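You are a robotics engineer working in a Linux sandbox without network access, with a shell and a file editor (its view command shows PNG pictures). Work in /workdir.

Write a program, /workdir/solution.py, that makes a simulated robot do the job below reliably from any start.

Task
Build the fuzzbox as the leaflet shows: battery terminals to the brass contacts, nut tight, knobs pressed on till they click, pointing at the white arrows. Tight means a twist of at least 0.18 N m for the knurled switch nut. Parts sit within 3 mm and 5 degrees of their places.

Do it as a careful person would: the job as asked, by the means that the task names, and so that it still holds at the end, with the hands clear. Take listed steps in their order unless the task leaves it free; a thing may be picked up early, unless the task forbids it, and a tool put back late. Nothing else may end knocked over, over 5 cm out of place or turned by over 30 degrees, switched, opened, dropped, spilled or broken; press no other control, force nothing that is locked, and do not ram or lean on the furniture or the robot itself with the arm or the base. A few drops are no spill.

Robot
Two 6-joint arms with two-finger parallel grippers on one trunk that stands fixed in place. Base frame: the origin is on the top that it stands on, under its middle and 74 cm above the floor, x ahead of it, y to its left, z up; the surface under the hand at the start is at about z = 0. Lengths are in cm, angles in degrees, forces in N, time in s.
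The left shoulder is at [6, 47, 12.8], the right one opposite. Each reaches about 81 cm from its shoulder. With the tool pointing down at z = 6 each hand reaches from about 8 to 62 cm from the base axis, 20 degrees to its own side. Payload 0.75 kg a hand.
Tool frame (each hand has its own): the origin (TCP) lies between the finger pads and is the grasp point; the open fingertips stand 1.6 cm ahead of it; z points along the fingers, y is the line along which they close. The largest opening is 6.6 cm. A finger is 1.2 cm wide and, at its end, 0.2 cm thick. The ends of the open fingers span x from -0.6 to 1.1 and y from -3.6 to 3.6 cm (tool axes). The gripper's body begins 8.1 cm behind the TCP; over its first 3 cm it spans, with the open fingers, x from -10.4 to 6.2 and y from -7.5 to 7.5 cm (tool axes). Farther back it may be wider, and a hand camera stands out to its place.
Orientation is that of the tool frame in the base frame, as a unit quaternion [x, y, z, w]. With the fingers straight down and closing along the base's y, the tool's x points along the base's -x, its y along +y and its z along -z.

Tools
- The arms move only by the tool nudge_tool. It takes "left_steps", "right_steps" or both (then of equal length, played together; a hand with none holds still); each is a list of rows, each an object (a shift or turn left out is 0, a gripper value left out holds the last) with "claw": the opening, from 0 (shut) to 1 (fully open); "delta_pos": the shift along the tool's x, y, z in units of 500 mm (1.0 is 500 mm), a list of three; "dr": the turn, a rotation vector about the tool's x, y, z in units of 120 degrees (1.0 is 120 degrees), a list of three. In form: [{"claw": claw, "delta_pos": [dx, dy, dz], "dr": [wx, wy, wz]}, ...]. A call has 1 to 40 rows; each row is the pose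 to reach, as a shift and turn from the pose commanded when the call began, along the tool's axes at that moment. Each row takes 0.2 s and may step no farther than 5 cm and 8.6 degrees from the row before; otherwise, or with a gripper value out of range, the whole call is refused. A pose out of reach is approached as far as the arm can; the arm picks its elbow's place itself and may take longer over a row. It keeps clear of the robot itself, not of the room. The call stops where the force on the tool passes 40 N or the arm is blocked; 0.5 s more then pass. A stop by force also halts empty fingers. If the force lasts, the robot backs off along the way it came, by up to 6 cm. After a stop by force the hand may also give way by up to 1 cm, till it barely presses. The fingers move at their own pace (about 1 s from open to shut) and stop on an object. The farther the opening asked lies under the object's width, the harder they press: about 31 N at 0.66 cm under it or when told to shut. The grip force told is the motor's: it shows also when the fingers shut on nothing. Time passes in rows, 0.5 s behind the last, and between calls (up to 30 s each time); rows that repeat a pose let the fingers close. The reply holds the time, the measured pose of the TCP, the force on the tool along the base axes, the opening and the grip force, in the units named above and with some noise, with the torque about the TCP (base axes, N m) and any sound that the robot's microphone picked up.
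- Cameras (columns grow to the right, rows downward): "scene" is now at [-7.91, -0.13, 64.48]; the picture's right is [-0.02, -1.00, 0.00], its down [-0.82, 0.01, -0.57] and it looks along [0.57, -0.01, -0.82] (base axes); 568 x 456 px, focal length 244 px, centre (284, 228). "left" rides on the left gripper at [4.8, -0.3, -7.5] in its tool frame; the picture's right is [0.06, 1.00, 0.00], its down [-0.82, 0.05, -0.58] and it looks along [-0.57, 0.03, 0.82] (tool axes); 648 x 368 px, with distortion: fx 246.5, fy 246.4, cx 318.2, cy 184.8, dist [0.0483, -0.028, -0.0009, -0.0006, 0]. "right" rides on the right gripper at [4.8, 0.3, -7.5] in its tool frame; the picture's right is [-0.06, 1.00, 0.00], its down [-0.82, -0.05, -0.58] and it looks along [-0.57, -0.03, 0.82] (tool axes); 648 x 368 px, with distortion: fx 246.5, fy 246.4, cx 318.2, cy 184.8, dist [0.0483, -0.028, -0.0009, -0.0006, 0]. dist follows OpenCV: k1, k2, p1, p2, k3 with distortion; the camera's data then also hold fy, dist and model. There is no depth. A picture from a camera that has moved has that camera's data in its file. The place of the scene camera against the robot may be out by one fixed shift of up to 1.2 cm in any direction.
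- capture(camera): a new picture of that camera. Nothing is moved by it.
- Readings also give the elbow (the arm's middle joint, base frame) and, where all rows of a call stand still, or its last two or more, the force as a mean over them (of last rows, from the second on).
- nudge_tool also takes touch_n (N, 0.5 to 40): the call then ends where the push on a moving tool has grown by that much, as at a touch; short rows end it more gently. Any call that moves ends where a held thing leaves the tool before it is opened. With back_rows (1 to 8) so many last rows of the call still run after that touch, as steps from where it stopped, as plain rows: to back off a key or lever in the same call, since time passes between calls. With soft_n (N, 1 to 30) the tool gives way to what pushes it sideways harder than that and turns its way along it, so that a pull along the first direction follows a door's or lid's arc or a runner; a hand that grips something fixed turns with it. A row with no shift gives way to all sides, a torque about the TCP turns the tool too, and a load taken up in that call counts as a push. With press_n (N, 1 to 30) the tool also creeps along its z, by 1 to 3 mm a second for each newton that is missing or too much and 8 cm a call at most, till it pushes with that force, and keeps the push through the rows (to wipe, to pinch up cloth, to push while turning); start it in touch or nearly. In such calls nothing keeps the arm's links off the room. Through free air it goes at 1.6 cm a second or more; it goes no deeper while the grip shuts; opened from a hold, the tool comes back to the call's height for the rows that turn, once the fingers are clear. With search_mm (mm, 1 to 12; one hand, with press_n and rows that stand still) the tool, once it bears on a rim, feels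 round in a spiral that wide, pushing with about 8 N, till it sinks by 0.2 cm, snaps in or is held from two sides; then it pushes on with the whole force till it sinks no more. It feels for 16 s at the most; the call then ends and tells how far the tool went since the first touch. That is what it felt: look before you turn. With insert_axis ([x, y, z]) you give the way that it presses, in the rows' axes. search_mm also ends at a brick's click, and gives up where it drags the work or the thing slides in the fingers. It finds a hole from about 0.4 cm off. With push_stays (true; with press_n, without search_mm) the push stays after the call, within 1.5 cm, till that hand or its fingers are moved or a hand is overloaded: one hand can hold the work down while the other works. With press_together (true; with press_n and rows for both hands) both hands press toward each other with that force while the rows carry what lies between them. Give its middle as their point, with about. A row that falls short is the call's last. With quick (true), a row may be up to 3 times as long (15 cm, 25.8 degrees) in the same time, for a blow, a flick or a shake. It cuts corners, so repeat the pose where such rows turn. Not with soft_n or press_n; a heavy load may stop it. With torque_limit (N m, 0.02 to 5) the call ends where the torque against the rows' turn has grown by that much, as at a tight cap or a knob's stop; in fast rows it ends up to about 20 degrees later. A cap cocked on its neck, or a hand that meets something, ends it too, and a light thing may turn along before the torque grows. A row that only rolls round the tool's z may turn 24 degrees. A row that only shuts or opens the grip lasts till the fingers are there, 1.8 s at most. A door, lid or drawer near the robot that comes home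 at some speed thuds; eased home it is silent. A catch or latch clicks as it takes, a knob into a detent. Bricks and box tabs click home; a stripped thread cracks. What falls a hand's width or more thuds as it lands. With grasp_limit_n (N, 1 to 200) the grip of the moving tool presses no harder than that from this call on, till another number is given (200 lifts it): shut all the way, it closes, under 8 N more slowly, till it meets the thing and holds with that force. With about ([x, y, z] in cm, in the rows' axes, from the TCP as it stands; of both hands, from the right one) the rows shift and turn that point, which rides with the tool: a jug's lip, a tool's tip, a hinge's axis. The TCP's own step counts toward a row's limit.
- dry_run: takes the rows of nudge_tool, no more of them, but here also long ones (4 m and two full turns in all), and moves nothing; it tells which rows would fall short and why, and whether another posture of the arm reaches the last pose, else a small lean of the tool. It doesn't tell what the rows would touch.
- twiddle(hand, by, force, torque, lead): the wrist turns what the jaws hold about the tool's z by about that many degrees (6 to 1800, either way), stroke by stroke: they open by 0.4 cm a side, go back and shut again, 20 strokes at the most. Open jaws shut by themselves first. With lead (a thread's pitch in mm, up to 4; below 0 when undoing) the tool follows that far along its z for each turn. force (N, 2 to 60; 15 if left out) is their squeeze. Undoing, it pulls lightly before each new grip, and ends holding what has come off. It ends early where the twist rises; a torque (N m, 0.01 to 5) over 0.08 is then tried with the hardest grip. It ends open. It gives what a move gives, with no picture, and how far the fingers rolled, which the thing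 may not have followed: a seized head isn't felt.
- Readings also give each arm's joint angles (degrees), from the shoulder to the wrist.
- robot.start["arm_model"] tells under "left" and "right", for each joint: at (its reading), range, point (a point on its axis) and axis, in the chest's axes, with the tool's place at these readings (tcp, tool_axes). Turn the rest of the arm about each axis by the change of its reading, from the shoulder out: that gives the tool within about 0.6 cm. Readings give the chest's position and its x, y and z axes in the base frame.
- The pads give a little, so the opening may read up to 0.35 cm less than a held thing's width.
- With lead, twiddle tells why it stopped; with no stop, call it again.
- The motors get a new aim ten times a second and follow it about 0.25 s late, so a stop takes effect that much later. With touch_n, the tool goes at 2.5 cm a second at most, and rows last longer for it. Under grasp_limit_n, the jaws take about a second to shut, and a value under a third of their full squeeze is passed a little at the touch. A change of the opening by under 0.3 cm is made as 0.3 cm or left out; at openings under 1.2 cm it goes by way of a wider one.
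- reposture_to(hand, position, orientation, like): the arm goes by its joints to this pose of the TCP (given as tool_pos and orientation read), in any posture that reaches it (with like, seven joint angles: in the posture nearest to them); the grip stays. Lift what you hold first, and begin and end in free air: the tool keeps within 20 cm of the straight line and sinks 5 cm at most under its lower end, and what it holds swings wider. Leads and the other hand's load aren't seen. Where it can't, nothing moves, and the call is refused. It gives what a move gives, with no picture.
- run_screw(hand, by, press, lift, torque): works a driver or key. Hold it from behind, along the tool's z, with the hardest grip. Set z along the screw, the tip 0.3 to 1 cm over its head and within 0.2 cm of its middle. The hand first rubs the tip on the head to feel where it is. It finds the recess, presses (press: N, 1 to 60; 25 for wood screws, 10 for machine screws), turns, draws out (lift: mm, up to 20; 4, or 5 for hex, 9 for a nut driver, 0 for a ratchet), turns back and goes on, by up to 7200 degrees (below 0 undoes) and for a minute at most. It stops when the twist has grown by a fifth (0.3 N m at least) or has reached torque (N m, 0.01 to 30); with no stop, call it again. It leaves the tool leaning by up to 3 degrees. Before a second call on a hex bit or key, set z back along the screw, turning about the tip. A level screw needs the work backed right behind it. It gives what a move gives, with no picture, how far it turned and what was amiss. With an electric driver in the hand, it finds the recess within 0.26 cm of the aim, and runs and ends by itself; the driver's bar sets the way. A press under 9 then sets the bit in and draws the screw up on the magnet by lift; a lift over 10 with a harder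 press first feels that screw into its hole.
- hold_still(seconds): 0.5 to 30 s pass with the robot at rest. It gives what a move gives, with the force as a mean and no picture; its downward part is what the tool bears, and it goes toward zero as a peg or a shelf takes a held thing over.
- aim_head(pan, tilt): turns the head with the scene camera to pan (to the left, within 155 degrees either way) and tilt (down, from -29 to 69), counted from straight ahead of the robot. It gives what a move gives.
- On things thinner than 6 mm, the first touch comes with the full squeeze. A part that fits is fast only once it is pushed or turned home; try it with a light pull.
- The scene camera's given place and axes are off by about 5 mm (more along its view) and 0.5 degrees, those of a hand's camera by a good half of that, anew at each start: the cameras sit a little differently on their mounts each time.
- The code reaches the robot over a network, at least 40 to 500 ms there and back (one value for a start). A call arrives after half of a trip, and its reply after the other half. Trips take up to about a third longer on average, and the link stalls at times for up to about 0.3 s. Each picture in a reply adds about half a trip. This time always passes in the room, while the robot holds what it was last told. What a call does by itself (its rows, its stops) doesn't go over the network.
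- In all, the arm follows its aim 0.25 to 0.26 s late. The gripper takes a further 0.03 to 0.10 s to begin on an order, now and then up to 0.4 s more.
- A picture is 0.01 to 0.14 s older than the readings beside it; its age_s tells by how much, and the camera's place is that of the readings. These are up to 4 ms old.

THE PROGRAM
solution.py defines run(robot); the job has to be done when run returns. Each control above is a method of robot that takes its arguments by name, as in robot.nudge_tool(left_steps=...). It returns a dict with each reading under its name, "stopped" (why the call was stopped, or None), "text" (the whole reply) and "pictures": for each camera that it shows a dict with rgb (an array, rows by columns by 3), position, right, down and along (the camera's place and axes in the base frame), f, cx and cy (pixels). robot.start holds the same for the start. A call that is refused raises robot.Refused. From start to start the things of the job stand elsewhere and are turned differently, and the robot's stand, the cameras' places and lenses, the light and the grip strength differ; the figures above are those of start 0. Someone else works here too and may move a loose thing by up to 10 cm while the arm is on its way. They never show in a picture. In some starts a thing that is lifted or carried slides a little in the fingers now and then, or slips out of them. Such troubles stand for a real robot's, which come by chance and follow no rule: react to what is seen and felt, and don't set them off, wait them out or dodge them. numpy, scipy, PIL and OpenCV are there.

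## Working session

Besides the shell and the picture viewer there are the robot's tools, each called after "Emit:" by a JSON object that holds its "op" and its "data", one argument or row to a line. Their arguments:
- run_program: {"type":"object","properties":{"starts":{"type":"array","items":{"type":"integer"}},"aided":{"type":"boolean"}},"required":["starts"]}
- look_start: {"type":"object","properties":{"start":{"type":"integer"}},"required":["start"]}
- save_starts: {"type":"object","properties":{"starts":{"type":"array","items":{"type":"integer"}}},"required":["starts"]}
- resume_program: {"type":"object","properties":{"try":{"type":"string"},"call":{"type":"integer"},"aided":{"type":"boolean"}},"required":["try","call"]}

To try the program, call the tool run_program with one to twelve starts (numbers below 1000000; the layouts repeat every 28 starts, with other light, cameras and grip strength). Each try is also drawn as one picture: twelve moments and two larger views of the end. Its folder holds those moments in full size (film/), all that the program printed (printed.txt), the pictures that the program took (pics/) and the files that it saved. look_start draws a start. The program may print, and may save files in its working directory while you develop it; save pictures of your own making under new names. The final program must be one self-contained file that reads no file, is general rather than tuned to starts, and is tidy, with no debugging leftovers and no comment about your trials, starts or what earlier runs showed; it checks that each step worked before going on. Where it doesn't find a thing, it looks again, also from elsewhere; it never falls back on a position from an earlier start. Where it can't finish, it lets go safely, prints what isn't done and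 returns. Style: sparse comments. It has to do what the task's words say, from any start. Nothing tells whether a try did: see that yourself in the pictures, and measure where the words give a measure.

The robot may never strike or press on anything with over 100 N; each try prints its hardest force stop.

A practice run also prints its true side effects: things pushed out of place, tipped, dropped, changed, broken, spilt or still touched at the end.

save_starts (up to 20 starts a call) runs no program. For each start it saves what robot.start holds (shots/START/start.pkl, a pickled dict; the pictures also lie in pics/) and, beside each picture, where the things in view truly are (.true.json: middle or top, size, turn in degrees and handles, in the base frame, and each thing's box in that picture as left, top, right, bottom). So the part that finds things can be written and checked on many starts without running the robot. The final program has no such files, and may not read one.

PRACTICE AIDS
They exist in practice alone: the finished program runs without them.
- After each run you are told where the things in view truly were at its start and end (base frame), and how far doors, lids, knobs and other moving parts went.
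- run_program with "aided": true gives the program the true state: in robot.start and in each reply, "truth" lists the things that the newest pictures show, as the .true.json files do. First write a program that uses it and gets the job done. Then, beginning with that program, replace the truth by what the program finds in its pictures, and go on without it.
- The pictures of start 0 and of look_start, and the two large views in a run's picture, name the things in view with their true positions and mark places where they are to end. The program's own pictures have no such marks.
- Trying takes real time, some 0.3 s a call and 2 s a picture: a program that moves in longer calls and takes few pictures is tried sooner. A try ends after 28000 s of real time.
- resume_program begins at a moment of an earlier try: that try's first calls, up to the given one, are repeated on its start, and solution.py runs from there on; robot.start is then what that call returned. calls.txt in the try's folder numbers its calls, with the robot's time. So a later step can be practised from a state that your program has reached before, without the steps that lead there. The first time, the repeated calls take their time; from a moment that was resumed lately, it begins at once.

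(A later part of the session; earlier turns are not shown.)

```bash
cd /workdir && cat src/6_job.py
```

```text
# ---------------------------------------------------------------- the job

MAT_Z = 1.1
PAD = np.array([.33, 0, 1.2])
FULLY_OPEN = 6.6


def gripper_points(opening):
    points = [corner for side in (1, -1) for z in (1.7, 1, .2, -.6, -1.5, -2.5)
              for corner in finger_section(side, opening, z)]
    points += [(x, side * (opening / 2 + y), z) for side in (1, -1) for x in (-2.5, 2) for y, z in ((3, -3), (5, -5))]
    return np.array(points + [(x, y, -8.1) for x in (-10.4, -2, 6.2) for y in (-7.5, 0, 7.5)] + [(6.5, 0, -6)])


def pointer_turn(view, T):
    """How far a knob's white line is turned from where the pose T has it."""
    turns = np.arange(-180, 180, 3)
    line = np.c_[np.zeros(8), np.linspace(.3, .75, 8), np.full(8, 1.7)]
    uv = np.array([view.project(apply(T @ flat(yaw=turn), line)) for turn in turns])
    return turns[(sample(view.image, uv).min(2) * view.shows(uv)).mean(1).argmax()]


class Job:
    def __init__(self, robot):
        self.robot, self.belief = robot, Belief()
        self.arms = self.left, self.right = Arm(robot, "left", self.belief), Arm(robot, "right", self.belief)
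        self.base = Part(self.belief, "base", base_model(), (16, 5.8, PIN_TOP))
        self.battery = Part(self.belief, "battery", battery_model(), (4.8, 2.6, 1.75), grip=(.15, 0, 1))
        self.board = Part(self.belief, "circuit board", board_model(), (11, 4.4, 2.9), grip=(0, 0, .08))
        self.cover = Part(self.belief, "cover", cover_model(), (16, 5.8, COVER_HEIGHT), grip=(0, 0, 2.4))
        self.nut = Part(self.belief, "nut", nut_model(), (2.8, 2.8, 1.2), grip=(0, 0, .7))
        self.knobs = [Part(self.belief, "knob", knob_model(), (2, 2, 1.7), grip=(0, 0, 1)) for _ in SHAFTS]
        self.parts = [self.base, self.battery, self.board, self.cover, self.nut, *self.knobs]
        self.far_edge, self.base_in_scene, self.busy = np.inf, None, None

    # ---- seeing

    def known(self, but=None):
        return [part for part in self.parts if part.local is not None and part is not but]

    def fit(self, view, part, turns=None):
        camera = view.arm.camera()
        view.T = camera.T
        others = [(other.model, other.T) for other in self.known(but=part)]
        return Fit(view, part.model, part.T, self.belief.covariance(camera.inverse() @ part.frame()), others, turns)

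    def track(self, view, part, least=20, share=.55):
        """Measures a part about where it is thought to be; tells whether it was there."""
        fit = self.fit(view, part, [0] if part.round else None)
        there = fit.count >= least and fit.share >= share and fit.surprise < 7
        self.debug(view, part, fit, there)
        if there:
            self.belief.update(view.arm.camera().inverse() @ part.frame(), gap(part.T, fit.T), fit.info)
            view.T = view.arm.camera().T
        return there

    def debug(self, view, part, fit, good):
        pass

    def track_assembly(self, view):
        covered = self.cover.parent is self.base
        parts = (self.cover, self.board, self.base) if covered else (self.base, self.board)
        return any([self.track(view, part, 30) for part in parts if part is self.base or part.parent is self.base])

    def see_fingers(self, view):
        arm = view.arm
        hand = self.belief.frame(arm.mount, arm.mount_error).inverse()
        view.T, view.free[:] = arm.camera().T, True
        fit = Fit(view, fingers_model(arm.opening), arm.T, self.belief.covariance(hand), turns=[0])
        if fit.count > 20 and fit.share > .7:
            self.belief.update(hand, gap(arm.T, fit.T), fit.info)
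        view.T = arm.camera().T
        view.hide_fingers(arm.T, arm.opening)

    def rest_height(self, part):
        return MAT_Z + (1 if part is self.board else 0)

    def lay(self, part, xy, yaw, doubt=1., turn=5.):
        """Takes a part to be lying loose at about this place."""
        slant = 6 if part is self.cover else .4
        part.put(flat(*xy, self.rest_height(part), yaw), spread(doubt, doubt, .05 * slant + .04, slant, slant, turn))

    def unclaimed(self, part, spots):
        def claimed(xy):
            return any(other.distance([(*xy, other.T[2, 3] + .5)])[0] < .3 for other in self.known(but=part)
                       if other.size[0] >= part.size[0] and not isinstance(other.parent, Arm))
        return [(xy, yaw) for xy, yaw in spots if not claimed(xy)]

    def overview(self):
        for arm in self.arms:
            self.park(arm)
        view = View(self.robot.capture(camera="scene")["pictures"]["scene"])
        if self.base_in_scene is not None:
            view.T[:2, 3] += self.base.T[:2, 3] - self.base_in_scene
        return Plan(view, MAT_Z + 1.1)

    def find_base(self):
        self.robot.aim_head(pan=3, tilt=57)
        plan = self.overview()
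        xy, yaw = plan.spots("base", plan.far_edge())[0]
        self.base.put(flat(*xy, MAT_Z + .32, -90 + wrap(2 * (yaw + 90)) / 2), spread(1, 1, .15, .1, .1, 3))
        self.base_in_scene = xy

    def survey(self):
        """Finds the loose parts roughly, from above."""
        plan = self.overview()
        self.far_edge = plan.far_edge()
        loose = [part for part in self.parts[1:] if part.parent is None]
        for part in loose:
            part.local = None
        for part in sorted(loose, key=lambda part: -part.size[0]):
            for xy, yaw in self.unclaimed(part, plan.spots(part.name, self.far_edge))[:1]:
                self.lay(part, xy, yaw)

    def recognise(self, view, part):
        """Finds a loose part anywhere near where it was, whichever way it is turned."""
        was, fits = part.T[:2, 3], []
        spots = self.unclaimed(part, Plan(view, self.rest_height(part) + part.size[2] * .6).spots(part.name))
        spots = sorted(spots, key=lambda spot: norm(spot[0] - was))[:2] + [(was, heading(part.T))]
        for xy, yaw in spots:
            long = part.size[0] > 10
            for guess in (yaw, yaw + 180) if long else (yaw,):
                self.lay(part, xy, guess, 1 if long else .6, 8 if long else 180)
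                fits.append(self.fit(view, part, None if long else [0] if part.round else range(0, 360, 10)))
            best = max(fits, key=lambda fit: fit.share * (fit.count > 20))
            self.lay(part, best.T[:2, 3], heading(best.T), .5, 4)
            if part.name == "knob":
                self.lay(part, best.T[:2, 3], heading(best.T) + pointer_turn(view, best.T), .5, 6)
            if self.track(view, part, 25, .65):
                return True
        self.lay(part, was, heading(part.T))
        return False

    # ---- moving

    def clearance(self, hand, opening, but=None, loose_only=False):
        points = apply(hand, gripper_points(opening))
        room = [other.distance(points).min() for other in self.known(but)
                if not (loose_only and self.base in (other, other.parent))]
        return min(room + [(self.far_edge + .5 * points[:, 2] - points[:, 0]).min()])

    def ceiling(self, start, end, radius, but=None):
        """The top of the tallest thing within radius of a level line."""
        line = np.linspace(start[:3, 3], end[:3, 3], 30)
        tops = [MAT_Z]
        for other in self.known(but):
            line[:, 2] = other.T[2, 3] + .5
            if not isinstance(other.parent, Arm) and other.distance(line).min() < radius:
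                tops.append(other.corners()[:, 2].max())
            if other is self.base and norm(line - apply(other.T, (SWITCH, 0, .5))).min() < radius + 1.5:
                tops.append(other.T[2, 3] + BUTTON_TOP)
        return max(tops)

    def within_reach(self, arm, hand, margin=20):
        q = arm.posture(hand)
        return q is not None and (q + arm.error(q))[2] > margin

    def travel(self, arm, goal, held=None, **options):
        """Up as far as the things on the way call for, across, and down to the goal."""
        self.take_turn(arm)
        start = arm.T
        points = gripper_points(arm.opening)[:8] if held is None else apply(inv(start), held.corners())
        radius = max(5., norm(points[:, :2]).max() + 1.5)
        level = self.ceiling(start, goal, radius, held) + 1.2
        lifts = [max(0, level - apply(T, points)[:, 2].min()) for T in (start, goal)]
        stops = []
        for T, lift in zip((start, goal), lifts):
            while lift > .3 and not self.within_reach(arm, raised(T, lift), 12):
                lift -= .3
            stops += [raised(T, lift)] if lift > .3 else []
        return arm.move(*stops, goal, **options)

    def park(self, arm):
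        side = 1 if arm is self.left else -1
        home = hand_down((27, 35 * side, 20), -30 * side)
        if norm(arm.T[:3, 3] - home[:3, 3]) > 4:
            self.busy = arm
            self.travel(arm, home, opening=FULLY_OPEN, pace=1.3)
        if self.busy is arm:
            self.busy = None

    def take_turn(self, arm):
        if self.busy not in (None, arm):
            self.park(self.busy)
        self.busy = arm

    def outward(self, arm, point):
        away = np.asarray(point)[:2] - arm.pivots[0, :2]
        return np.arctan2(away[1], away[0]) / RAD

    def look_at(self, arm, point, distance, yaw):
        out = self.outward(arm, point)
        for turn, pitch in [(yaw, 0), (yaw, 12), (yaw, -12), (out, 0), (out, 15), (out, 30), (out + 180, -15)]:
            hand = hand_down(point, turn, pitch) @ pose((-1, 0, -distance))
            if self.within_reach(arm, hand) and self.clearance(hand, FULLY_OPEN) > 1:
                self.travel(arm, hand, opening=FULLY_OPEN)
                return arm.look()
        raise Trouble(f"the {arm.side} hand can't get to look at {np.round(point)}")

    def calibrate(self, arm):
        side = -1 if arm is self.left else 1
        for yaw, pitch, distance in ((30, 20, 14), (-50, -15, 9), (0, 5, 9), (85, 20, 9)):
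            hand = hand_down(apply(self.base.T, (side, 0, 1)), side * yaw, pitch) @ pose((-1, 0, -distance))
            if self.within_reach(arm, hand):
                self.take_turn(arm)
                arm.move(hand)
                view = arm.look()
                self.see_fingers(view)
                self.track(view, self.base, 60)

    # ---- picking

    def nearer_arm(self, part):
        return min(self.arms, key=lambda arm: norm(part.T[:2, 3] - arm.pivots[0, :2]))

    def grasps(self, part):
        """Hand poses in the part's frame, each with a cost."""
        for yaw in range(0, 360, 15) if part.round else (0, 180):
            for pitch in (0, 8, -8, 15, -15, 22, -22):
                yield hand_down(part.grip, yaw, pitch) @ pose(-PAD), abs(pitch) / 10

    def plan_grasp(self, part, seat, hover):
        """The arm and grasp that serve both for taking the part and for putting it on its seat."""
        options, opening = [], min(FULLY_OPEN, part.size[1] + 1.3)
        for grasp, cost in self.grasps(part):
            for arm in self.arms:
                there = seat @ grasp
                if part is self.nut:
                    there = flat(*seat[:3, 3], self.outward(arm, seat[:3, 3])) @ hand_down(part.grip, 0) @ pose(-PAD)
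                rolls = [wrap(heading(T) - 180 - self.outward(arm, T[:3, 3])) for T in (part.T @ grasp, there)]
                options.append((cost + (norm(rolls) / 170) ** 2 + (arm is not self.nearer_arm(part)), arm, grasp, there))
        best = (np.inf, None, None)
        for cost, arm, grasp, there in sorted(options, key=lambda option: option[0]):
            if cost >= best[0]:
                break
            here = part.T @ grasp
            room = min(self.clearance(here, opening, part), self.clearance(there, opening, part, True))
            cost += 6 * max(0, 1 - room) ** 2
            if room > .1 and cost < best[0] and all(self.within_reach(arm, T) for T in (
                    raised(there, hover), raised(here, 4), there, here)):
                best = (cost, arm, grasp)
        return best[1:]

    def pick(self, part, seat, hover):
        arm = self.nearer_arm(part)
        top = apply(part.T, (0, 0, part.size[2]))
        yaw = self.outward(arm, top) / 2
        if part.size[0] > 10:
            yaw += wrap(2 * (heading(part.T) - yaw)) / 2
        if not self.recognise(self.look_at(arm, top, 9 if part.size[0] > 10 else 7, yaw), part):
            raise Trouble(f"the {part.name} is not where it was")
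        arm, grasp = self.plan_grasp(part, seat, hover)
        if arm is None:
            raise Trouble(f"no way to take the {part.name}")
        opening = min(FULLY_OPEN, part.size[1] + 1.3)
        self.travel(arm, raised(part.T @ grasp, min(3.5, part.size[2] - part.grip[2] + 1.8)), opening=opening)
        if not self.track(arm.look(), part):
            raise Trouble(f"the {part.name} has moved")
        arm.reach(raised(part.T @ grasp, 1.1), across=.2, along=.4, tries=2)
        arm.reach(part.T @ grasp)
        self.track(arm.look(), part)
        held = inv(arm.T) @ part.T
        arm.grip(0)
        print("gripped", arm.opening)
        if abs(arm.opening - part.size[1]) > .5:
            arm.grip(opening)
            raise Trouble(f"the {part.name} is not in the hand")
        held[1, 3] -= apply(held, part.grip)[1]
        part.put(held, np.zeros((6, 6)), arm)
        self.may_have_slid(part)
        arm.move(raised(arm.T, 2))
        self.track(arm.look(), part)
        return arm

    def may_have_slid(self, part):
        A = adjoint(inv(pose(PAD)) @ part.relative)
        part.loosen(A @ spread(.12, .04, .12, .7, 2.5, 3 if part.round else .7) @ A.T)

    # ---- placing

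    def hand_for(self, part, seat, height):
        return raised(self.base.T @ seat, height) @ inv(part.relative)

    def check_hold(self, arm, part, view):
        self.may_have_slid(part)
        return self.track(view, part)

    def approach(self, arm, part, seat, heights):
        for i, height in enumerate(heights):
            if i == 0:
                self.travel(arm, self.hand_for(part, seat, height), part)
            else:
                arm.move(self.hand_for(part, seat, height), sinking=True)
            view = arm.look()
            self.check_hold(arm, part, view)
            self.track_assembly(view)

    def offset(self, part, seat):
        return gap(self.base.T @ seat, part.T)

    def release(self, arm, part, opening):
        local = inv(self.base.T) @ part.T
        arm.grip(opening)
        part.put(local, spread(.1, .1, .15, 2, 2, 2), self.base)
        arm.move(raised(arm.T, 3.5))
        view = arm.look()
        self.track_assembly(view)
        return self.track(view, part)
```

```bash
cd /workdir && cat src/3_vision.py src/3b_plan.py src/4_belief.py
```

```text
# ---------------------------------------------------------------- pictures

def sample(image, uv):
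    grid = uv.astype(np.float32).reshape(len(uv), -1, 2)
    values = cv2.remap(image, grid[..., 0], grid[..., 1], cv2.INTER_LINEAR, borderMode=cv2.BORDER_REPLICATE)
    return values.reshape(*uv.shape[:-1], -1)


def fill_hull(mask, uv):
    cv2.fillConvexPoly(mask, cv2.convexHull(np.round(uv).astype(np.int32)), 1)


def camera_pose(picture):
    axes = np.array([picture["right"], picture["down"], picture["along"]]).T
    return pose(picture["position"], Rotation.from_matrix(axes).as_matrix())


class View:
    def __init__(self, picture):
        self.image = picture["rgb"].astype(np.float32)
        self.tone = tone(cv2.GaussianBlur(self.image, (0, 0), .7))
        self.focal = np.array([picture["f"], picture.get("fy", picture["f"])])
        self.centre = np.array([picture["cx"], picture["cy"]])
        self.distortion = np.array(picture.get("dist", np.zeros(5)), float)
        self.T = camera_pose(picture)
        self.free = np.ones(self.image.shape[:2], bool)

    def pixels(self, points):
        u, v = np.moveaxis(points[..., :2] / np.maximum(points[..., 2:], .3), -1, 0)
        k1, k2, p1, p2, k3 = self.distortion
        r2 = np.minimum(u * u + v * v, 3)
        radial = 1 + r2 * (k1 + r2 * (k2 + r2 * k3))
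        return self.centre + self.focal * np.stack([u * radial + 2 * p1 * u * v + p2 * (r2 + 2 * u * u),
                                                    v * radial + 2 * p2 * u * v + p1 * (r2 + 2 * v * v)], -1)

    def project(self, points):
        return self.pixels(apply(inv(self.T), points))

    def rays(self, uv):
        K = np.array([[self.focal[0], 0, self.centre[0]], [0, self.focal[1], self.centre[1]], [0, 0, 1]])
        xy = cv2.undistortPoints(np.array(uv, float).reshape(-1, 1, 2), K, self.distortion).reshape(-1, 2)
        return np.c_[xy, np.ones(len(xy))] @ self.T[:3, :3].T

    def on_level(self, uv, z):
        rays = self.rays(uv)
        return self.T[:3, 3] + rays * (z - self.T[2, 3]) / np.minimum(rays[:, 2:], -1e-3)

    def shows(self, uv):
        size = np.array(self.free.shape[::-1])
        i = np.clip(np.round(uv).astype(int), 0, size - 1)
        return ((uv > 3) & (uv < size - 4)).all(-1) & self.free[i[..., 1], i[..., 0]]

    def hide_fingers(self, hand, opening):
        mask = np.zeros(self.free.shape, np.uint8)
        for side in (1, -1):
            wedge = finger_section(side, opening, 1.7) + finger_section(side, opening, -4.6)
            root = [(x, side * y, z) for x, z in ((1.8, -2.4), (-2.4, -4.6)) for y in (opening / 2 + .7, 12)]
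            for corners in (wedge, root):
                fill_hull(mask, self.project(apply(hand, corners)))
        self.free = cv2.dilate(mask, np.ones((9, 9), np.uint8)) == 0


class Edges:
    """The edge points of a model that a view should show, with the colour step across each."""

    def __init__(self, view, model, T, others, spacing=2.5):
        eye, to_camera = view.T[:3, 3], inv(view.T) @ T
        solids = [solid for solid in model if solid.edges]
        outlines = [solid.outline(apply(inv(T), eye)) for solid in solids]
        points, tangents = (np.vstack(column) for column in zip(*outlines))
        own = np.repeat([solid.paint for solid in solids], [len(p) for p, _ in outlines])
        seen = apply(to_camera, points)
        uv = view.pixels(seen)
        along = view.pixels(seen + .01 * tangents @ to_camera[:3, :3].T) - uv
        index = np.flatnonzero((seen[:, 2] > 2) & view.shows(uv) & (norm(along) * seen[:, 2] > .002 * view.focal[0]))

        world = apply(T, points[index])
        depth, rays = norm(world - eye), unit(world - eye)
        across = unit(np.cross(rays, tangents[index] @ T[:3, :3].T))
        probes = rays + np.array([-2.4, -.6, .6, 2.4])[:, None, None] / view.focal[0] * across
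        hit, paint = (a.reshape(4, -1) for a in cast([(model, T), *others], eye, probes.reshape(-1, 3)))
        paint[np.isinf(hit)] = PAINT["mat"]
        a, b, nearest = paint[1], paint[2], hit[1:3].min(0)
        step = TONE[b] - TONE[a]
        weights = step / (TONE_VAR[a] + TONE_VAR[b])
        contrast = (weights * step).sum(1)
        shiny = (a == PAINT["mirror"]) != (b == PAINT["mirror"])
        keep = np.flatnonzero((paint[0] == a) & (paint[3] == b) & ((contrast > 1.4) | shiny) & (abs(nearest - depth) < .3)
                              & ((a == own[index]) | (b == own[index])))
        cells = np.round(uv[index[keep]] / spacing).astype(int) @ [1, 1000] + (a[keep] * 30 + b[keep]) * 10 ** 6
        keep = keep[np.unique(cells, return_index=True)[1]]

        self.view, self.index = view, index[keep]
        self.points, self.uv = points[self.index], uv[self.index]
        self.weights, self.shiny = weights[keep] / np.maximum(contrast[keep, None], 1), shiny[keep]
        normals = unit(along[self.index] @ [[0, 1], [-1, 0]])
        outward = ((view.project(world[keep] + .01 * across[keep]) - self.uv) * normals).sum(1)
        self.normals = normals * np.sign(outward)[:, None]

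    def rise(self, steps):
        """How much of the expected colour step there is; at a mirror's rim any step counts."""
        return np.where(self.shiny[:, None], 1.2 * norm(steps), (steps * self.weights[:, None]).sum(2))

    def profiles(self, image, uv, reach):
        offsets = np.arange(-reach, reach + .25, .5)
        line = uv[:, None] + offsets[:, None] * self.normals[:, None]
        sideways = (self.normals @ [[0, 1], [-1, 0]])[:, None]
        return offsets, sum(sample(image, line + k * sideways) for k in (-1, 0, 1)) / 3

    def measure(self, reach):
        """How far along its normal each edge lies in the picture, and whether it is there at all."""
        offsets, tones = self.profiles(self.view.tone, self.uv, reach + 1.5)
        rise, offsets = self.rise(tones[:, 6:] - tones[:, :-6]), offsets[3:-3]
        peaks = np.zeros_like(rise)
        peaks[:, 1:-1] = rise[:, 1:-1] * (rise[:, 1:-1] >= rise[:, :-2]) * (rise[:, 1:-1] > rise[:, 2:])
        best = np.argmax(np.minimum(peaks, .9) * np.exp(-.5 * (offsets / reach) ** 2), 1)
        shift = offsets[best]
        for _ in range(2):
            _, colours = self.profiles(self.view.image, self.uv + shift[:, None] * self.normals, 2.25)
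            before = colours[:, :2].mean(1)
            jump = colours[:, -2:].mean(1) - before
            past = ((colours.mean(1) - before) * jump).sum(1) / np.maximum((jump * jump).sum(1), 1)
            shift = shift + np.clip(5 * (.5 - past), -1, 1)
        clear = (peaks[np.arange(len(best)), best] > .2) & (norm(jump) > 10)
        return shift, clear & self.view.shows(self.uv + shift[:, None] * self.normals)

    def linearise(self, T):
        to_camera = inv(self.view.T) @ T
        seen = apply(to_camera, self.points)
        uv = self.view.pixels(seen)
        slope = np.stack([((self.view.pixels(seen + .01 * axis) - uv) * self.normals).sum(1) / .01
                          for axis in to_camera[:3, :3].T], 1)
        return ((uv - self.uv) * self.normals).sum(1), np.c_[slope, np.cross(self.points, slope) * RAD]


class Fit:
    """The pose of a model that best fits a view's edges and a prior pose with covariance."""

    def __init__(self, view, model, prior, covariance, others=(), turns=None):
        self.T, self.info = prior, np.zeros((6, 6))
        self.expected = self.count = self.share = self.surprise = 0
        stiffness = np.linalg.inv(covariance)
        edges = Edges(view, model, prior, others, spacing=5)
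        if len(edges.uv) < 6:
            return
        slope = edges.linearise(prior)[1]
        doubt = np.sqrt(np.percentile(((slope @ covariance) * slope).sum(1), 80))
        if turns is None:
            step = min(10, 5 / RAD / (np.ptp(edges.uv, axis=0).max() / 2))
            count = int(2.5 * np.sqrt(covariance[5, 5]) / step + .5)
            turns = step * np.arange(-count, count + 1)
        if doubt > 1.5 or len(turns) > 1:
            self.search(view, model, others, stiffness, np.clip(3 * doubt, 8, 90), turns)
        for reach in (6, 4, 2.5, 2.5):
            edges = Edges(view, model, self.T, others)
            if len(edges.uv) < 8:
                return
            shift, clear = edges.measure(reach)
            for scale in np.maximum(1.3 * reach / np.array([1, 2, 3, 3]), 1.7):
                now, slope = edges.linearise(self.T)
                miss = shift - now
                weight = clear * np.maximum(1 - (miss / scale) ** 2, 0) ** 2
                weight *= 4 / max(1, weight.sum() / 40)
                info = slope.T @ (slope * weight[:, None])
                pull = slope.T @ (weight * miss) - stiffness @ gap(prior, self.T)
                self.T = bump(self.T, np.linalg.solve(info + stiffness, pull))
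        self.edges, self.found, self.info = edges, clear & (abs(miss) < 1.2), info
        self.expected, self.count, self.share = len(self.found), self.found.sum(), self.found.mean()
        step = gap(prior, self.T)
        self.surprise = np.sqrt(step @ stiffness @ step)

    def search(self, view, model, others, stiffness, reach, turns):
        steps = 2. * np.arange(-(reach // 2), reach // 2 + 1)
        shifts = np.stack(np.meshgrid(steps, steps), -1).reshape(-1, 2)
        soft, prior, best = cv2.GaussianBlur(view.tone, (0, 0), 1), self.T, -1
        for turn in turns:
            T = prior @ flat(yaw=turn)
            edges = Edges(view, model, T, others, spacing=5)
            if len(edges.uv) < 6:
                continue
            uv, across = edges.uv[:, None] + shifts, 2 * edges.normals[:, None]
            rise = edges.rise(sample(soft, uv + across) - sample(soft, uv - across))
            score = (np.clip(rise, -.1, .6) * view.shows(uv)).mean(0) * (1 - .15 * (norm(shifts) / reach) ** 2)
            if score.max() > best:
                best, slope = score.max(), edges.linearise(T)[1]
                weighted = slope.T * 4 / len(slope)
                pull = weighted @ edges.normals @ shifts[score.argmax()]
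                self.T = bump(T, np.linalg.solve(weighted @ slope + stiffness, pull))


class Plan:
    """A view laid out as seen from above, in which things are told apart by colour and size."""

    CELL, CORNER, SHAPE = .2, np.array([2., -46.]), (300, 480)

    def __init__(self, view, level):
        cells = np.moveaxis(np.indices(self.SHAPE), 0, -1)
        points = np.dstack([self.CORNER + self.CELL * cells, np.full(self.SHAPE, level)])
        seen = apply(inv(view.T), points)
        uv = view.pixels(seen)
        self.shown = view.shows(uv) & (seen[..., 2] > .5 * norm(seen))
        tones = tone(cv2.GaussianBlur(sample(view.image, uv), (0, 0), .6))
        bluish = self.shown & (tones[..., 1] < -.2) & (tones[..., 2] < .2) & (tones[..., 0] > 3.8)
        if bluish.sum() > 500:
            tones += TONE[PAINT["mat"]] - np.median(tones[bluish], 0)
        self.light, self.warm, self.green = np.moveaxis(tones, -1, 0)
        matted = self.shown & (abs(self.warm - TONE[PAINT["mat"], 1]) < .24) & (abs(self.green - .05) < .14)
        self.mat = np.zeros(self.SHAPE, np.uint8)
        pieces = [piece for piece in self.pieces(matted, 5) if len(piece) > 1000]
        if pieces:
            fill_hull(self.mat, np.vstack(pieces)[:, ::-1])
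        around = cv2.medianBlur(np.clip(40 * self.light, 0, 255).astype(np.uint8), 41) / 40
        self.light = self.light - around
        self.dark = (self.light < -.4) & (self.warm > -.45)
        self.odd = (cv2.erode(self.mat, np.ones((5, 5), np.uint8)) > 0) & (~matted | self.dark)

    @staticmethod
    def pieces(mask, least_width=2, join=1):
        mask = cv2.morphologyEx(mask.astype(np.uint8), cv2.MORPH_CLOSE, np.ones((join, join), np.uint8))
        count, labels = cv2.connectedComponents(cv2.morphologyEx(mask, cv2.MORPH_OPEN, np.ones((least_width,) * 2)))
        return [np.argwhere(labels == i) for i in range(1, count)]

    def patches(self, name):
        coloured = {"cover": (self.warm > .9) & (self.green < .27),
                    "battery": (self.warm > .4) & (self.green > .28),
                    "circuit board": (self.warm < .3) & (self.green > .35)}
        if name in coloured:
            return self.pieces(coloured[name] & self.shown, 3, 7)
        taken = np.zeros(self.SHAPE, np.uint8)
        for other in coloured:
            for cells in self.patches(other):
                if len(cells) > 100:
                    fill_hull(taken, cells[:, ::-1])
        mask = self.odd | self.dark & (name == "knob")
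        return self.pieces(mask & self.shown & (cv2.dilate(taken, np.ones((7, 7), np.uint8)) == 0), 4, 5)

    def spots(self, name, far_edge=np.inf):
        """Middle and long direction of each patch that may be the named thing, likeliest first."""
        area, spots = {"base": 100, "cover": 110, "circuit board": 45, "battery": 10, "nut": 8, "knob": 4}[name], []
        for cells in self.patches(name):
            xy = self.CORNER + self.CELL * cells
            middle, (width, length), angle = cv2.minAreaRect(xy.astype(np.float32))
            misfit = abs(np.log(len(cells) * self.CELL ** 2 / area))
            if name in ("nut", "knob"):
                at = tuple(cells.T)
                misfit += max(0, abs(np.log((length + .2) / (width + .2))) - .4) + .6 * (1 - self.mat[at].mean())
                misfit += 2 * (np.median(self.warm[at]) > .3)
                misfit += .8 * ((np.percentile(self.light[at], 20) < -.27) != (name == "knob"))
            if misfit < 1.3 and middle[0] < far_edge:
                spots.append((misfit, np.array(middle), angle + 90 * (length > width)))
        return [spot[1:] for spot in sorted(spots, key=lambda spot: spot[0])]

    def far_edge(self):
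        return self.CORNER[0] + self.CELL * np.flatnonzero(self.mat.sum(1) > 50).max(initial=0)


# ---------------------------------------------------------------- estimation

class Frame:
    """A pose with its derivative by the filter's state."""

    def __init__(self, T, slope):
        self.T, self.slope = T, slope

    def __matmul__(self, other):
        return Frame(self.T @ other.T, adjoint(other.T) @ self.slope + other.slope)

    def inverse(self):
        T = inv(self.T)
        return Frame(T, -adjoint(T) @ self.slope)


class Belief:
    SIZE = 120
    MODEL_ERROR = spread(.015, .015, .03, .15, .15, .1)

    def __init__(self):
        self.x, self.P, self.used = np.zeros(self.SIZE), np.zeros((self.SIZE, self.SIZE)), 0

    def add(self, covariance):
        slot = slice(self.used, self.used + 6)
        self.used += 6
        self.reset(slot, covariance)
        return slot

    def reset(self, slot, covariance):
        self.x[slot], self.P[slot], self.P[:, slot] = 0, 0, 0
        self.P[slot, slot] = covariance

    def fade(self, slot, keep, sigmas):
        self.x[slot] *= keep
        self.P[slot] *= keep[:, None]
        self.P[:, slot] *= keep
        self.P[slot, slot] += np.diag((1 - keep ** 2) * sigmas ** 2)

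    def frame(self, T, slot):
        return Frame(bump(T, self.x[slot]), np.eye(self.SIZE)[slot])

    def covariance(self, frame):
        return frame.slope @ self.P @ frame.slope.T + spread(.004, .004, .004, .03, .03, .03)

    def update(self, frame, step, info):
        """Takes in a fit that moved a frame by step, with the information that its picture gave."""
        S = self.covariance(frame)
        soften = np.linalg.inv(np.eye(6) + info @ self.MODEL_ERROR)
        pull, info = soften @ (info @ step + np.linalg.solve(S, step)), soften @ info
        cross = self.P @ frame.slope.T
        gain = cross @ np.linalg.inv(np.eye(6) + info @ S)
        self.x += gain @ pull
        self.P -= gain @ info @ cross.T
        self.P = (self.P + self.P.T) / 2


class Part:
    """A thing whose pose is kept against its parent: the room, a hand or the base."""

    def __init__(self, belief, name, model, size, grip=None):
        self.belief, self.name, self.model, self.size, self.grip = belief, name, model, np.array(size, float), grip
        self.round = size[0] == size[1]
        self.slot, self.parent, self.local = belief.add(np.zeros((6, 6))), None, None

    def put(self, local, covariance, parent=None):
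        self.parent, self.local = parent, local
        self.belief.reset(self.slot, covariance)

    def loosen(self, covariance):
        self.belief.P[self.slot, self.slot] += covariance

    def frame(self):
        own = self.belief.frame(self.local, self.slot)
        return own if self.parent is None else self.parent.frame() @ own

    @property
    def T(self):
        return self.frame().T

    @property
    def relative(self):
        return bump(self.local, self.belief.x[self.slot])

    def corners(self):
        x, y, z = self.size
        return apply(self.T, oblong(-x / 2, x / 2, -y / 2, y / 2, 0) + oblong(-x / 2, x / 2, -y / 2, y / 2, z))

    def distance(self, points):
        local = apply(inv(self.T), points) - [0, 0, self.size[2] / 2]
        if self.round:
            local[:, 0], local[:, 1] = norm(local[:, :2]), 0
        outside = abs(local) - self.size / 2
        return norm(np.maximum(outside, 0)) + np.minimum(outside.max(1), 0)
```

```bash
cd /workdir && for f in build.py cp.py hooks.py rec.py d.py show.py x2.py x3.py x6.py x7.py x8.py; do echo "#### $f"; cat dev/$f; done; ls runs
```

```text
#### build.py
import glob,sys
src=''.join(open(f).read() for f in sorted(glob.glob('/workdir/src/[0-9]*.py')))
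open('/workdir/dev/sol.py','w').write(src)
tail=sys.argv[1:]; extra=''
if tail:
    resume=None
    if ':' in tail[-1]:
        n,name=tail.pop().split(':'); resume=glob.glob(f'/workdir/runs/{int(n):03d}_*/cp_{name}.pkl')[0]
    extra=f'\nRESUME={resume!r}\n'+''.join('\n\n'+open(f'/workdir/dev/{t}.py').read() for t in ['rec','hooks','cp']+tail)
open('/workdir/solution.py','w').write(src.rstrip()+'\n'+extra)
compile(src+extra,'solution.py','exec')
#### cp.py
def checkpoint(j,name):
    rb=j.robot; j.robot=None
    for a in j.arms: a.robot=None
    d=dict(belief=j.belief.__dict__,job={k:getattr(j,k) for k in ('far_edge','base_in_scene')},busy=getattr(j.busy,'side',None),
      arms=[{k:v for k,v in a.__dict__.items() if k not in('belief','robot')} for a in j.arms],
      parts=[(p.local,getattr(p.parent,'side',None if p.parent is None else 'base')) for p in j.parts],start=j._start,n=rb.n)
    _pk.dump(d,open(f'cp_{name}.pkl','wb')); j.robot=rb
    for a in j.arms: a.robot=rb
    print('CHECKPOINT',name,'call',rb.n)
def restore(robot,path):
    d=_pk.load(open(path,'rb')); now=robot.start; robot.start=d['start']; j=Job(robot); j._start=d['start']; robot.start=now
    j.belief.__dict__.update(d['belief']); j.__dict__.update(d['job']); w={'left':j.left,'right':j.right,'base':j.base,None:None}
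    for a,s in zip(j.arms,d['arms']): a.__dict__.update(s)
    for p,(l,pa) in zip(j.parts,d['parts']): p.local,p.parent=l,w[pa]
    j.busy=w[d['busy']]; robot.n=d.get('n',28); return j
def short(r): return ' | '.join(l for l in r['text'].split('\n') if not l.startswith(('chest','head','left_elbow','right_elbow')))
#### hooks.py
np.set_printoptions(precision=2,suppress=True,linewidth=200)
def _debug(self, view, part, fit, good):
    rb=self.robot
    print(f"  [{rb.n}] {view.arm.side} {part.name} {'ok ' if good else 'BAD'} n={fit.count}/{fit.expected} share={fit.share:.2f} surprise={fit.surprise:.1f} step={gap(part.T,fit.T)}")
    uv=view.project(apply(fit.T,fit.edges.points)) if hasattr(fit,'edges') else np.zeros((0,2))
    rb.note(kind='fit',part=part.name,side=view.arm.side,good=good,uv=uv.astype(np.float32),found=getattr(fit,'found',[]),rel=inv(view.T)@fit.T,prior=inv(view.T)@part.T,info=fit.info,q=view.arm.q,way=view.arm.way,cam=view.T,hand=view.arm.T,opening=view.arm.opening,parent=getattr(part.parent,'side',getattr(part.parent,'name',None)))
Job.debug=_debug
_move=Arm.move
def _mv(self,*stops,**k):
    q0,way0=self.q,self.way; r=_move(self,*stops,**k)
    e=self.T[:3,3]-stops[-1][:3,3]; a=rotvec(self.T[:3,:3]@stops[-1][:3,:3].T)
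    print(f"[{self.robot.n}] t={r['clock']:.1f} {self.side} to {stops[-1][:3,3]} yaw {wrap(heading(stops[-1])-180):.0f} err {e} {a} f {self.force} w {self.opening} {r['stopped'] or ''}")
    self.robot.note(kind='move',side=self.side,q0=q0,q=self.q,way0=way0,way=self.way,aim=self.solve(self.sent,self.q),goal=self.posture(stops[-1]),err=np.r_[e,a],clock=r['clock'],force=self.force,trim=self.trim.copy())
    return r
Arm.move=_mv
#### rec.py
import pickle as _pk, time as _tm
class Rec:
    """dev only: records every call"""
    def __init__(s, robot):
        s._r=robot; s.start=robot.start; s.Refused=robot.Refused; s.log=[dict(name='start',args={},reply=s._pack(robot.start))]; s.n=0
    def _pack(s,r):
        r=dict(r); r['pictures']={k:{**p,'rgb':cv2.imencode('.png',p['rgb'])[1]} for k,p in r.get('pictures',{}).items()}
        return r
    def __getattr__(s,name):
        if name.startswith('_'): raise AttributeError(name)
        def call(**k):
            s.n+=1
            r=getattr(s._r,name)(**k); s.log.append(dict(name=name,args=k,reply=s._pack(r),n=s.n)); s.last=r; return r
        return call
    def note(s,**k): s.log.append(dict(name='note',n=s.n,**k))
    def save(s): _pk.dump(s.log,open('log.pkl','wb'))
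#### d.py
import sys,pickle,glob,json,os; sys.path.insert(0,'/workdir/dev')
from sol import *
from mont import mont
np.set_printoptions(precision=2,suppress=True,linewidth=200)
def unpack(r):
    r=dict(r); r['pictures']={k:{**p,'rgb':cv2.imdecode(p['rgb'],1)} for k,p in r.get('pictures',{}).items()}; return r
def rundir(n): return glob.glob(f'/workdir/runs/{int(n):03d}_*')[0]
def load(n): return pickle.load(open(rundir(n)+'/log.pkl','rb'))
def shot(s):
    return pickle.load(open(f'/workdir/shots/{s}/start.pkl','rb')), json.load(open(glob.glob(f'/workdir/shots/{s}/pics/*scene*.true.json')[0]))['things']
def bgr(v): return np.ascontiguousarray(v.image[...,::-1].astype(np.uint8))
#### show.py
import sys; sys.path.insert(0,'/workdir/dev')
from d import *
import argparse
a=argparse.ArgumentParser(); a.add_argument('run'); a.add_argument('n',nargs='+',type=int); a.add_argument('-c',type=int,default=2); a.add_argument('-s',type=float,default=1.); a.add_argument('-k',type=int,nargs=4); a.add_argument('-p',action='store_true'); a=a.parse_args()
L=load(a.run); ims=[]
for n in a.n:
    e=[e for e in L if e.get('n')==n and e['name']=='capture'][0]; im=list(unpack(e['reply'])['pictures'].values())[0]['rgb'][...,::-1]
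    im=cv2.resize(np.ascontiguousarray(im),None,fx=a.s,fy=a.s,interpolation=cv2.INTER_CUBIC)
    for f in L:
        if f.get('n')==n and f.get('kind')=='fit' and not a.p:
            for p,h in zip(f['uv'],f['found']): cv2.circle(im,tuple(np.round(((p+.5)*a.s-.5)*16).astype(int)),10,(0,255,0) if h else (0,0,255),-1,cv2.LINE_AA,4)
    if a.k: im=im[int(a.k[1]*a.s):int(a.k[3]*a.s),int(a.k[0]*a.s):int(a.k[2]*a.s)].copy()
    cv2.putText(im,str(n),(5,18),0,.6,(0,255,255),2); ims.append(im)
mont(ims,a.c)
#### x2.py
def lower(j,arm,part,seat,depths):
    for h in depths:
        arm.move(j.hand_for(part,seat,h),pushing=True,rest=2); print('   offset',j.offset(part,seat))
    v=arm.look(); j.check_hold(arm,part,v); j.track_assembly(v); print('   seen offset',j.offset(part,seat))
def run(robot):
    robot=Rec(robot)
    try:
        j=Job(robot); j._start=robot.start
        j.find_base()
        for a in (j.right,j.left): j.calibrate(a)
        j.survey()
        checkpoint(j,'a')
        for part,seat,hs,ds,op in ((j.battery,flat(BATTERY_X,0,PLATE_TOP),(3.5,2.2),(1.3,.5,0,-.2),3.6),
              (j.board,flat(BOARD_X,0,POST_TOP),(4,2.2),(1.3,.5,0,-.2),5.6),(j.cover,flat(0,0,PLATE_TOP),(6.3,4),(2.6,1.8,1.2,.5,0,-.2),6.6)):
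            arm=j.pick(part,j.base.T@seat,hs[0])
            j.approach(arm,part,seat,hs)
            checkpoint(j,part.name[:3]+'0')
            lower(j,arm,part,seat,ds)
            j.release(arm,part,op); print(part.name,j.offset(part,seat))
            checkpoint(j,part.name[:3]+'1')
    except Exception:
        import traceback; print(traceback.format_exc())
    finally: robot.save()
#### x3.py
def short(r): return ' | '.join(l for l in r['text'].split('\n') if not l.startswith(('right_','chest','head','left_elbow')))
def run(robot):
    robot=Rec(robot)
    try:
        j=restore(robot,RESUME)
        part=j.nut; seat=flat(SWITCH,0,PLATE_TOP+COVER_HEIGHT)
        arm=j.pick(part,j.base.T@seat,3.5)
        print('held',part.relative[:3,3],part.relative[:3,2])
        yaw=j.outward(arm,apply(j.base.T,seat[:3,3]))
        seat=seat@flat(yaw=wrap(yaw-(heading(j.hand_for(part,seat,0))-180)))
        j.approach(arm,part,seat,(3.6,2.5))
        checkpoint(j,'nut0')
        for h in (2.1,1.7,1.3,1.0,.8,.6,.4):
            arm.move(j.hand_for(part,seat,h),pushing=True,rest=2); print('   offset',j.offset(part,seat))
            if arm.force[2]>7: break
        v=arm.look(); j.check_hold(arm,part,v); j.track_assembly(v); print('   seen offset',j.offset(part,seat))
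        checkpoint(j,'nut1')
        local=inv(j.base.T)@part.T; arm.grip(4.2); part.put(local,spread(.1,.1,.3,2,2,2),j.base)
        v=arm.look(); j.track_assembly(v); j.track(v,part); print('   seen offset',j.offset(part,seat))
        checkpoint(j,'nut2')
    except Exception:
        import traceback; print(traceback.format_exc())
    finally: robot.save()
#### x6.py
def short(r): return ' | '.join(l for l in r['text'].split('\n') if not l.startswith(('right_','chest','head','left_elbow','left_ori','left joints')))
def roll(arm,angle,step=20,rest=0,**o):
    n=int(np.ceil(abs(angle)/step)); a=list(angle*np.arange(1,n+1)/n)+[angle]*rest
    r=arm.robot.nudge_tool(**{arm.side+'_steps':[{'dr':[0,0,x/120]} for x in a]},**o); q0=arm.q[5]
    arm.read(r); arm.sent=arm.sent@flat(yaw=angle) if r['stopped'] is None else arm.read_pose(r)
    print('roll',angle,'lag',arm.solve(arm.sent,arm.q)-arm.q,short(r)); return r
def see(j,arm,seat):
    j.base.loosen(spread(.2,.2,0,0,0,1.5)); v=arm.look(); j.track(v,j.cover); j.nut.loosen(spread(.01,.01,.1,.1,.1,5)); j.track(v,j.nut)
    print('   switch at',apply(j.base.T,(SWITCH,0,0)),'yaw %.1f'%heading(j.base.T),'nut',j.offset(j.nut,seat)[:3],'axis in hand',apply(inv(arm.T)@j.base.T,(SWITCH,0,4.6)))
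def run(robot):
    robot=Rec(robot)
    try:
        j=restore(robot,RESUME); arm=j.left
        part=j.nut; seat=flat(SWITCH,0,PLATE_TOP+COVER_HEIGHT)
        arm.grip(0,grasp_limit_n=200)
        roll(arm,150,10,torque_limit=.1); see(j,arm,seat)
        for lim in (.15,.15,.2,.25,.3,.4,.5):
            arm.grip(4.)
            see(j,arm,seat)
            top=apply(j.base.T,(SWITCH,0,3.7+.35+1.7)); H=hand_down(top,j.outward(arm,top))@pose((-.25,0,0))
            arm.move(raised(H,1)); arm.resync(); arm.reach(H,across=.1,along=.12,sinking=True); arm.relax()
            arm.grip(0); print('width',arm.opening,'limit',lim)
            r=roll(arm,100,2.5,torque_limit=lim)
            print([robot.hold_still(seconds=.5)['left_wrist_torque'][2] for _ in range(4)])
            see(j,arm,seat)
            if abs(heading(j.base.T)+90)>12: break
    except Exception:
        import traceback; print(traceback.format_exc())
    finally: robot.save()
#### x7.py
def run(robot):
    robot=Rec(robot)
    try:
        j=restore(robot,RESUME); arm=j.left
        arm.move(raised(arm.T,3),opening=4.); arm.grip(6.6,grasp_limit_n=200); j.base.loosen(spread(.2,.2,0,0,0,1.5)); j.track(arm.look(),j.cover)
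        part=j.knobs[0]; seat=flat(SHAFTS[2],0,3.8)
        arm=j.pick(part,j.base.T@seat,3.)
        print('held',part.relative[:3,3],part.relative[:3,2])
        j.approach(arm,part,seat,(3.,1.8))
        checkpoint(j,'k0')
        for h in (1.4,1.1,.8,.5,.3,.1,-.1,-.3):
            r=arm.move(j.hand_for(part,seat,h),touching=True,rest=2); print('   offset',j.offset(part,seat),[l for l in r['text'].split('\n') if 'sound' in l or 'hear' in l or 'click' in l])
            if arm.force[2]>9: break
        v=arm.look(); j.check_hold(arm,part,v); j.track_assembly(v); print('   seen offset',j.offset(part,seat))
        checkpoint(j,'k1')
        local=inv(j.base.T)@part.T; arm.grip(3.2); part.put(local,spread(.1,.1,.3,2,2,5),j.base)
        v=arm.look(); j.track_assembly(v); j.track(v,part); print('   seen offset',j.offset(part,seat))
        checkpoint(j,'k2')
    except Exception:
        import traceback; print(traceback.format_exc())
    finally: robot.save()
#### x8.py
def short(r): return ' | '.join(l for l in r['text'].split('\n') if not l.startswith(('left','chest','head','right_elbow','right_ori','right joints')))
def run(robot):
    robot=Rec(robot)
    try:
        j=restore(robot,RESUME); arm=j.right
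        part=j.knobs[0]; seat=flat(SHAFTS[2],0,3.8)
        for h in (-.5,-.7,-.9,-1.1,-1.3,-1.6):
            r=arm.move(j.hand_for(part,seat,h),touching=True,rest=2); print('   offset',j.offset(part,seat),short(r),[k for k in r if not k.startswith(('left','right'))])
            if arm.force[2]>33: break
        v=arm.look(); j.check_hold(arm,part,v); j.track_assembly(v); print('   seen offset',j.offset(part,seat))
        arm.move(j.hand_for(part,seat,0),touching=True)
        local=inv(j.base.T)@part.T; arm.grip(3.2); part.put(local,spread(.1,.1,.3,2,2,5),j.base)
        v=arm.look(); j.track_assembly(v); j.track(v,part); print('   seen offset',j.offset(part,seat))
        H=arm.T; arm.move(raised(H,2.5)); arm.grip(0)
        top=apply(j.base.T@seat,(0,0,1.7)); H=hand_down(top,heading(H)-180)@pose((-.37,0,-1.7))
        arm.reach(raised(H,.6),sinking=True); arm.look()
        checkpoint(j,'k3')
        for h in (0,-.4,-.8,-1.1,-1.4,-1.7,-2.):
            r=arm.move(raised(H,h),touching=True,rest=2); print(short(r))
            if arm.force[2]>30: break
        arm.look()
        arm.move(raised(H,2),touching=True); arm.move(raised(H,2)); arm.grip(6.6); v=arm.look(); j.track_assembly(v); part.loosen(spread(.02,.02,.2,1,1,3)); j.track(v,part); print('   seen offset',j.offset(part,seat))
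    except Exception:
        import traceback; print(traceback.format_exc())
    finally: robot.save()
003_start4
004_start4
005_start4
006_start4
007_start4
008_start3
009_start4
010_start4
011_start4
012_start4
013_start4
014_start4
015_start4
016_start4
017_start4
018_start4
019_start4
020_start4
021_start4
```

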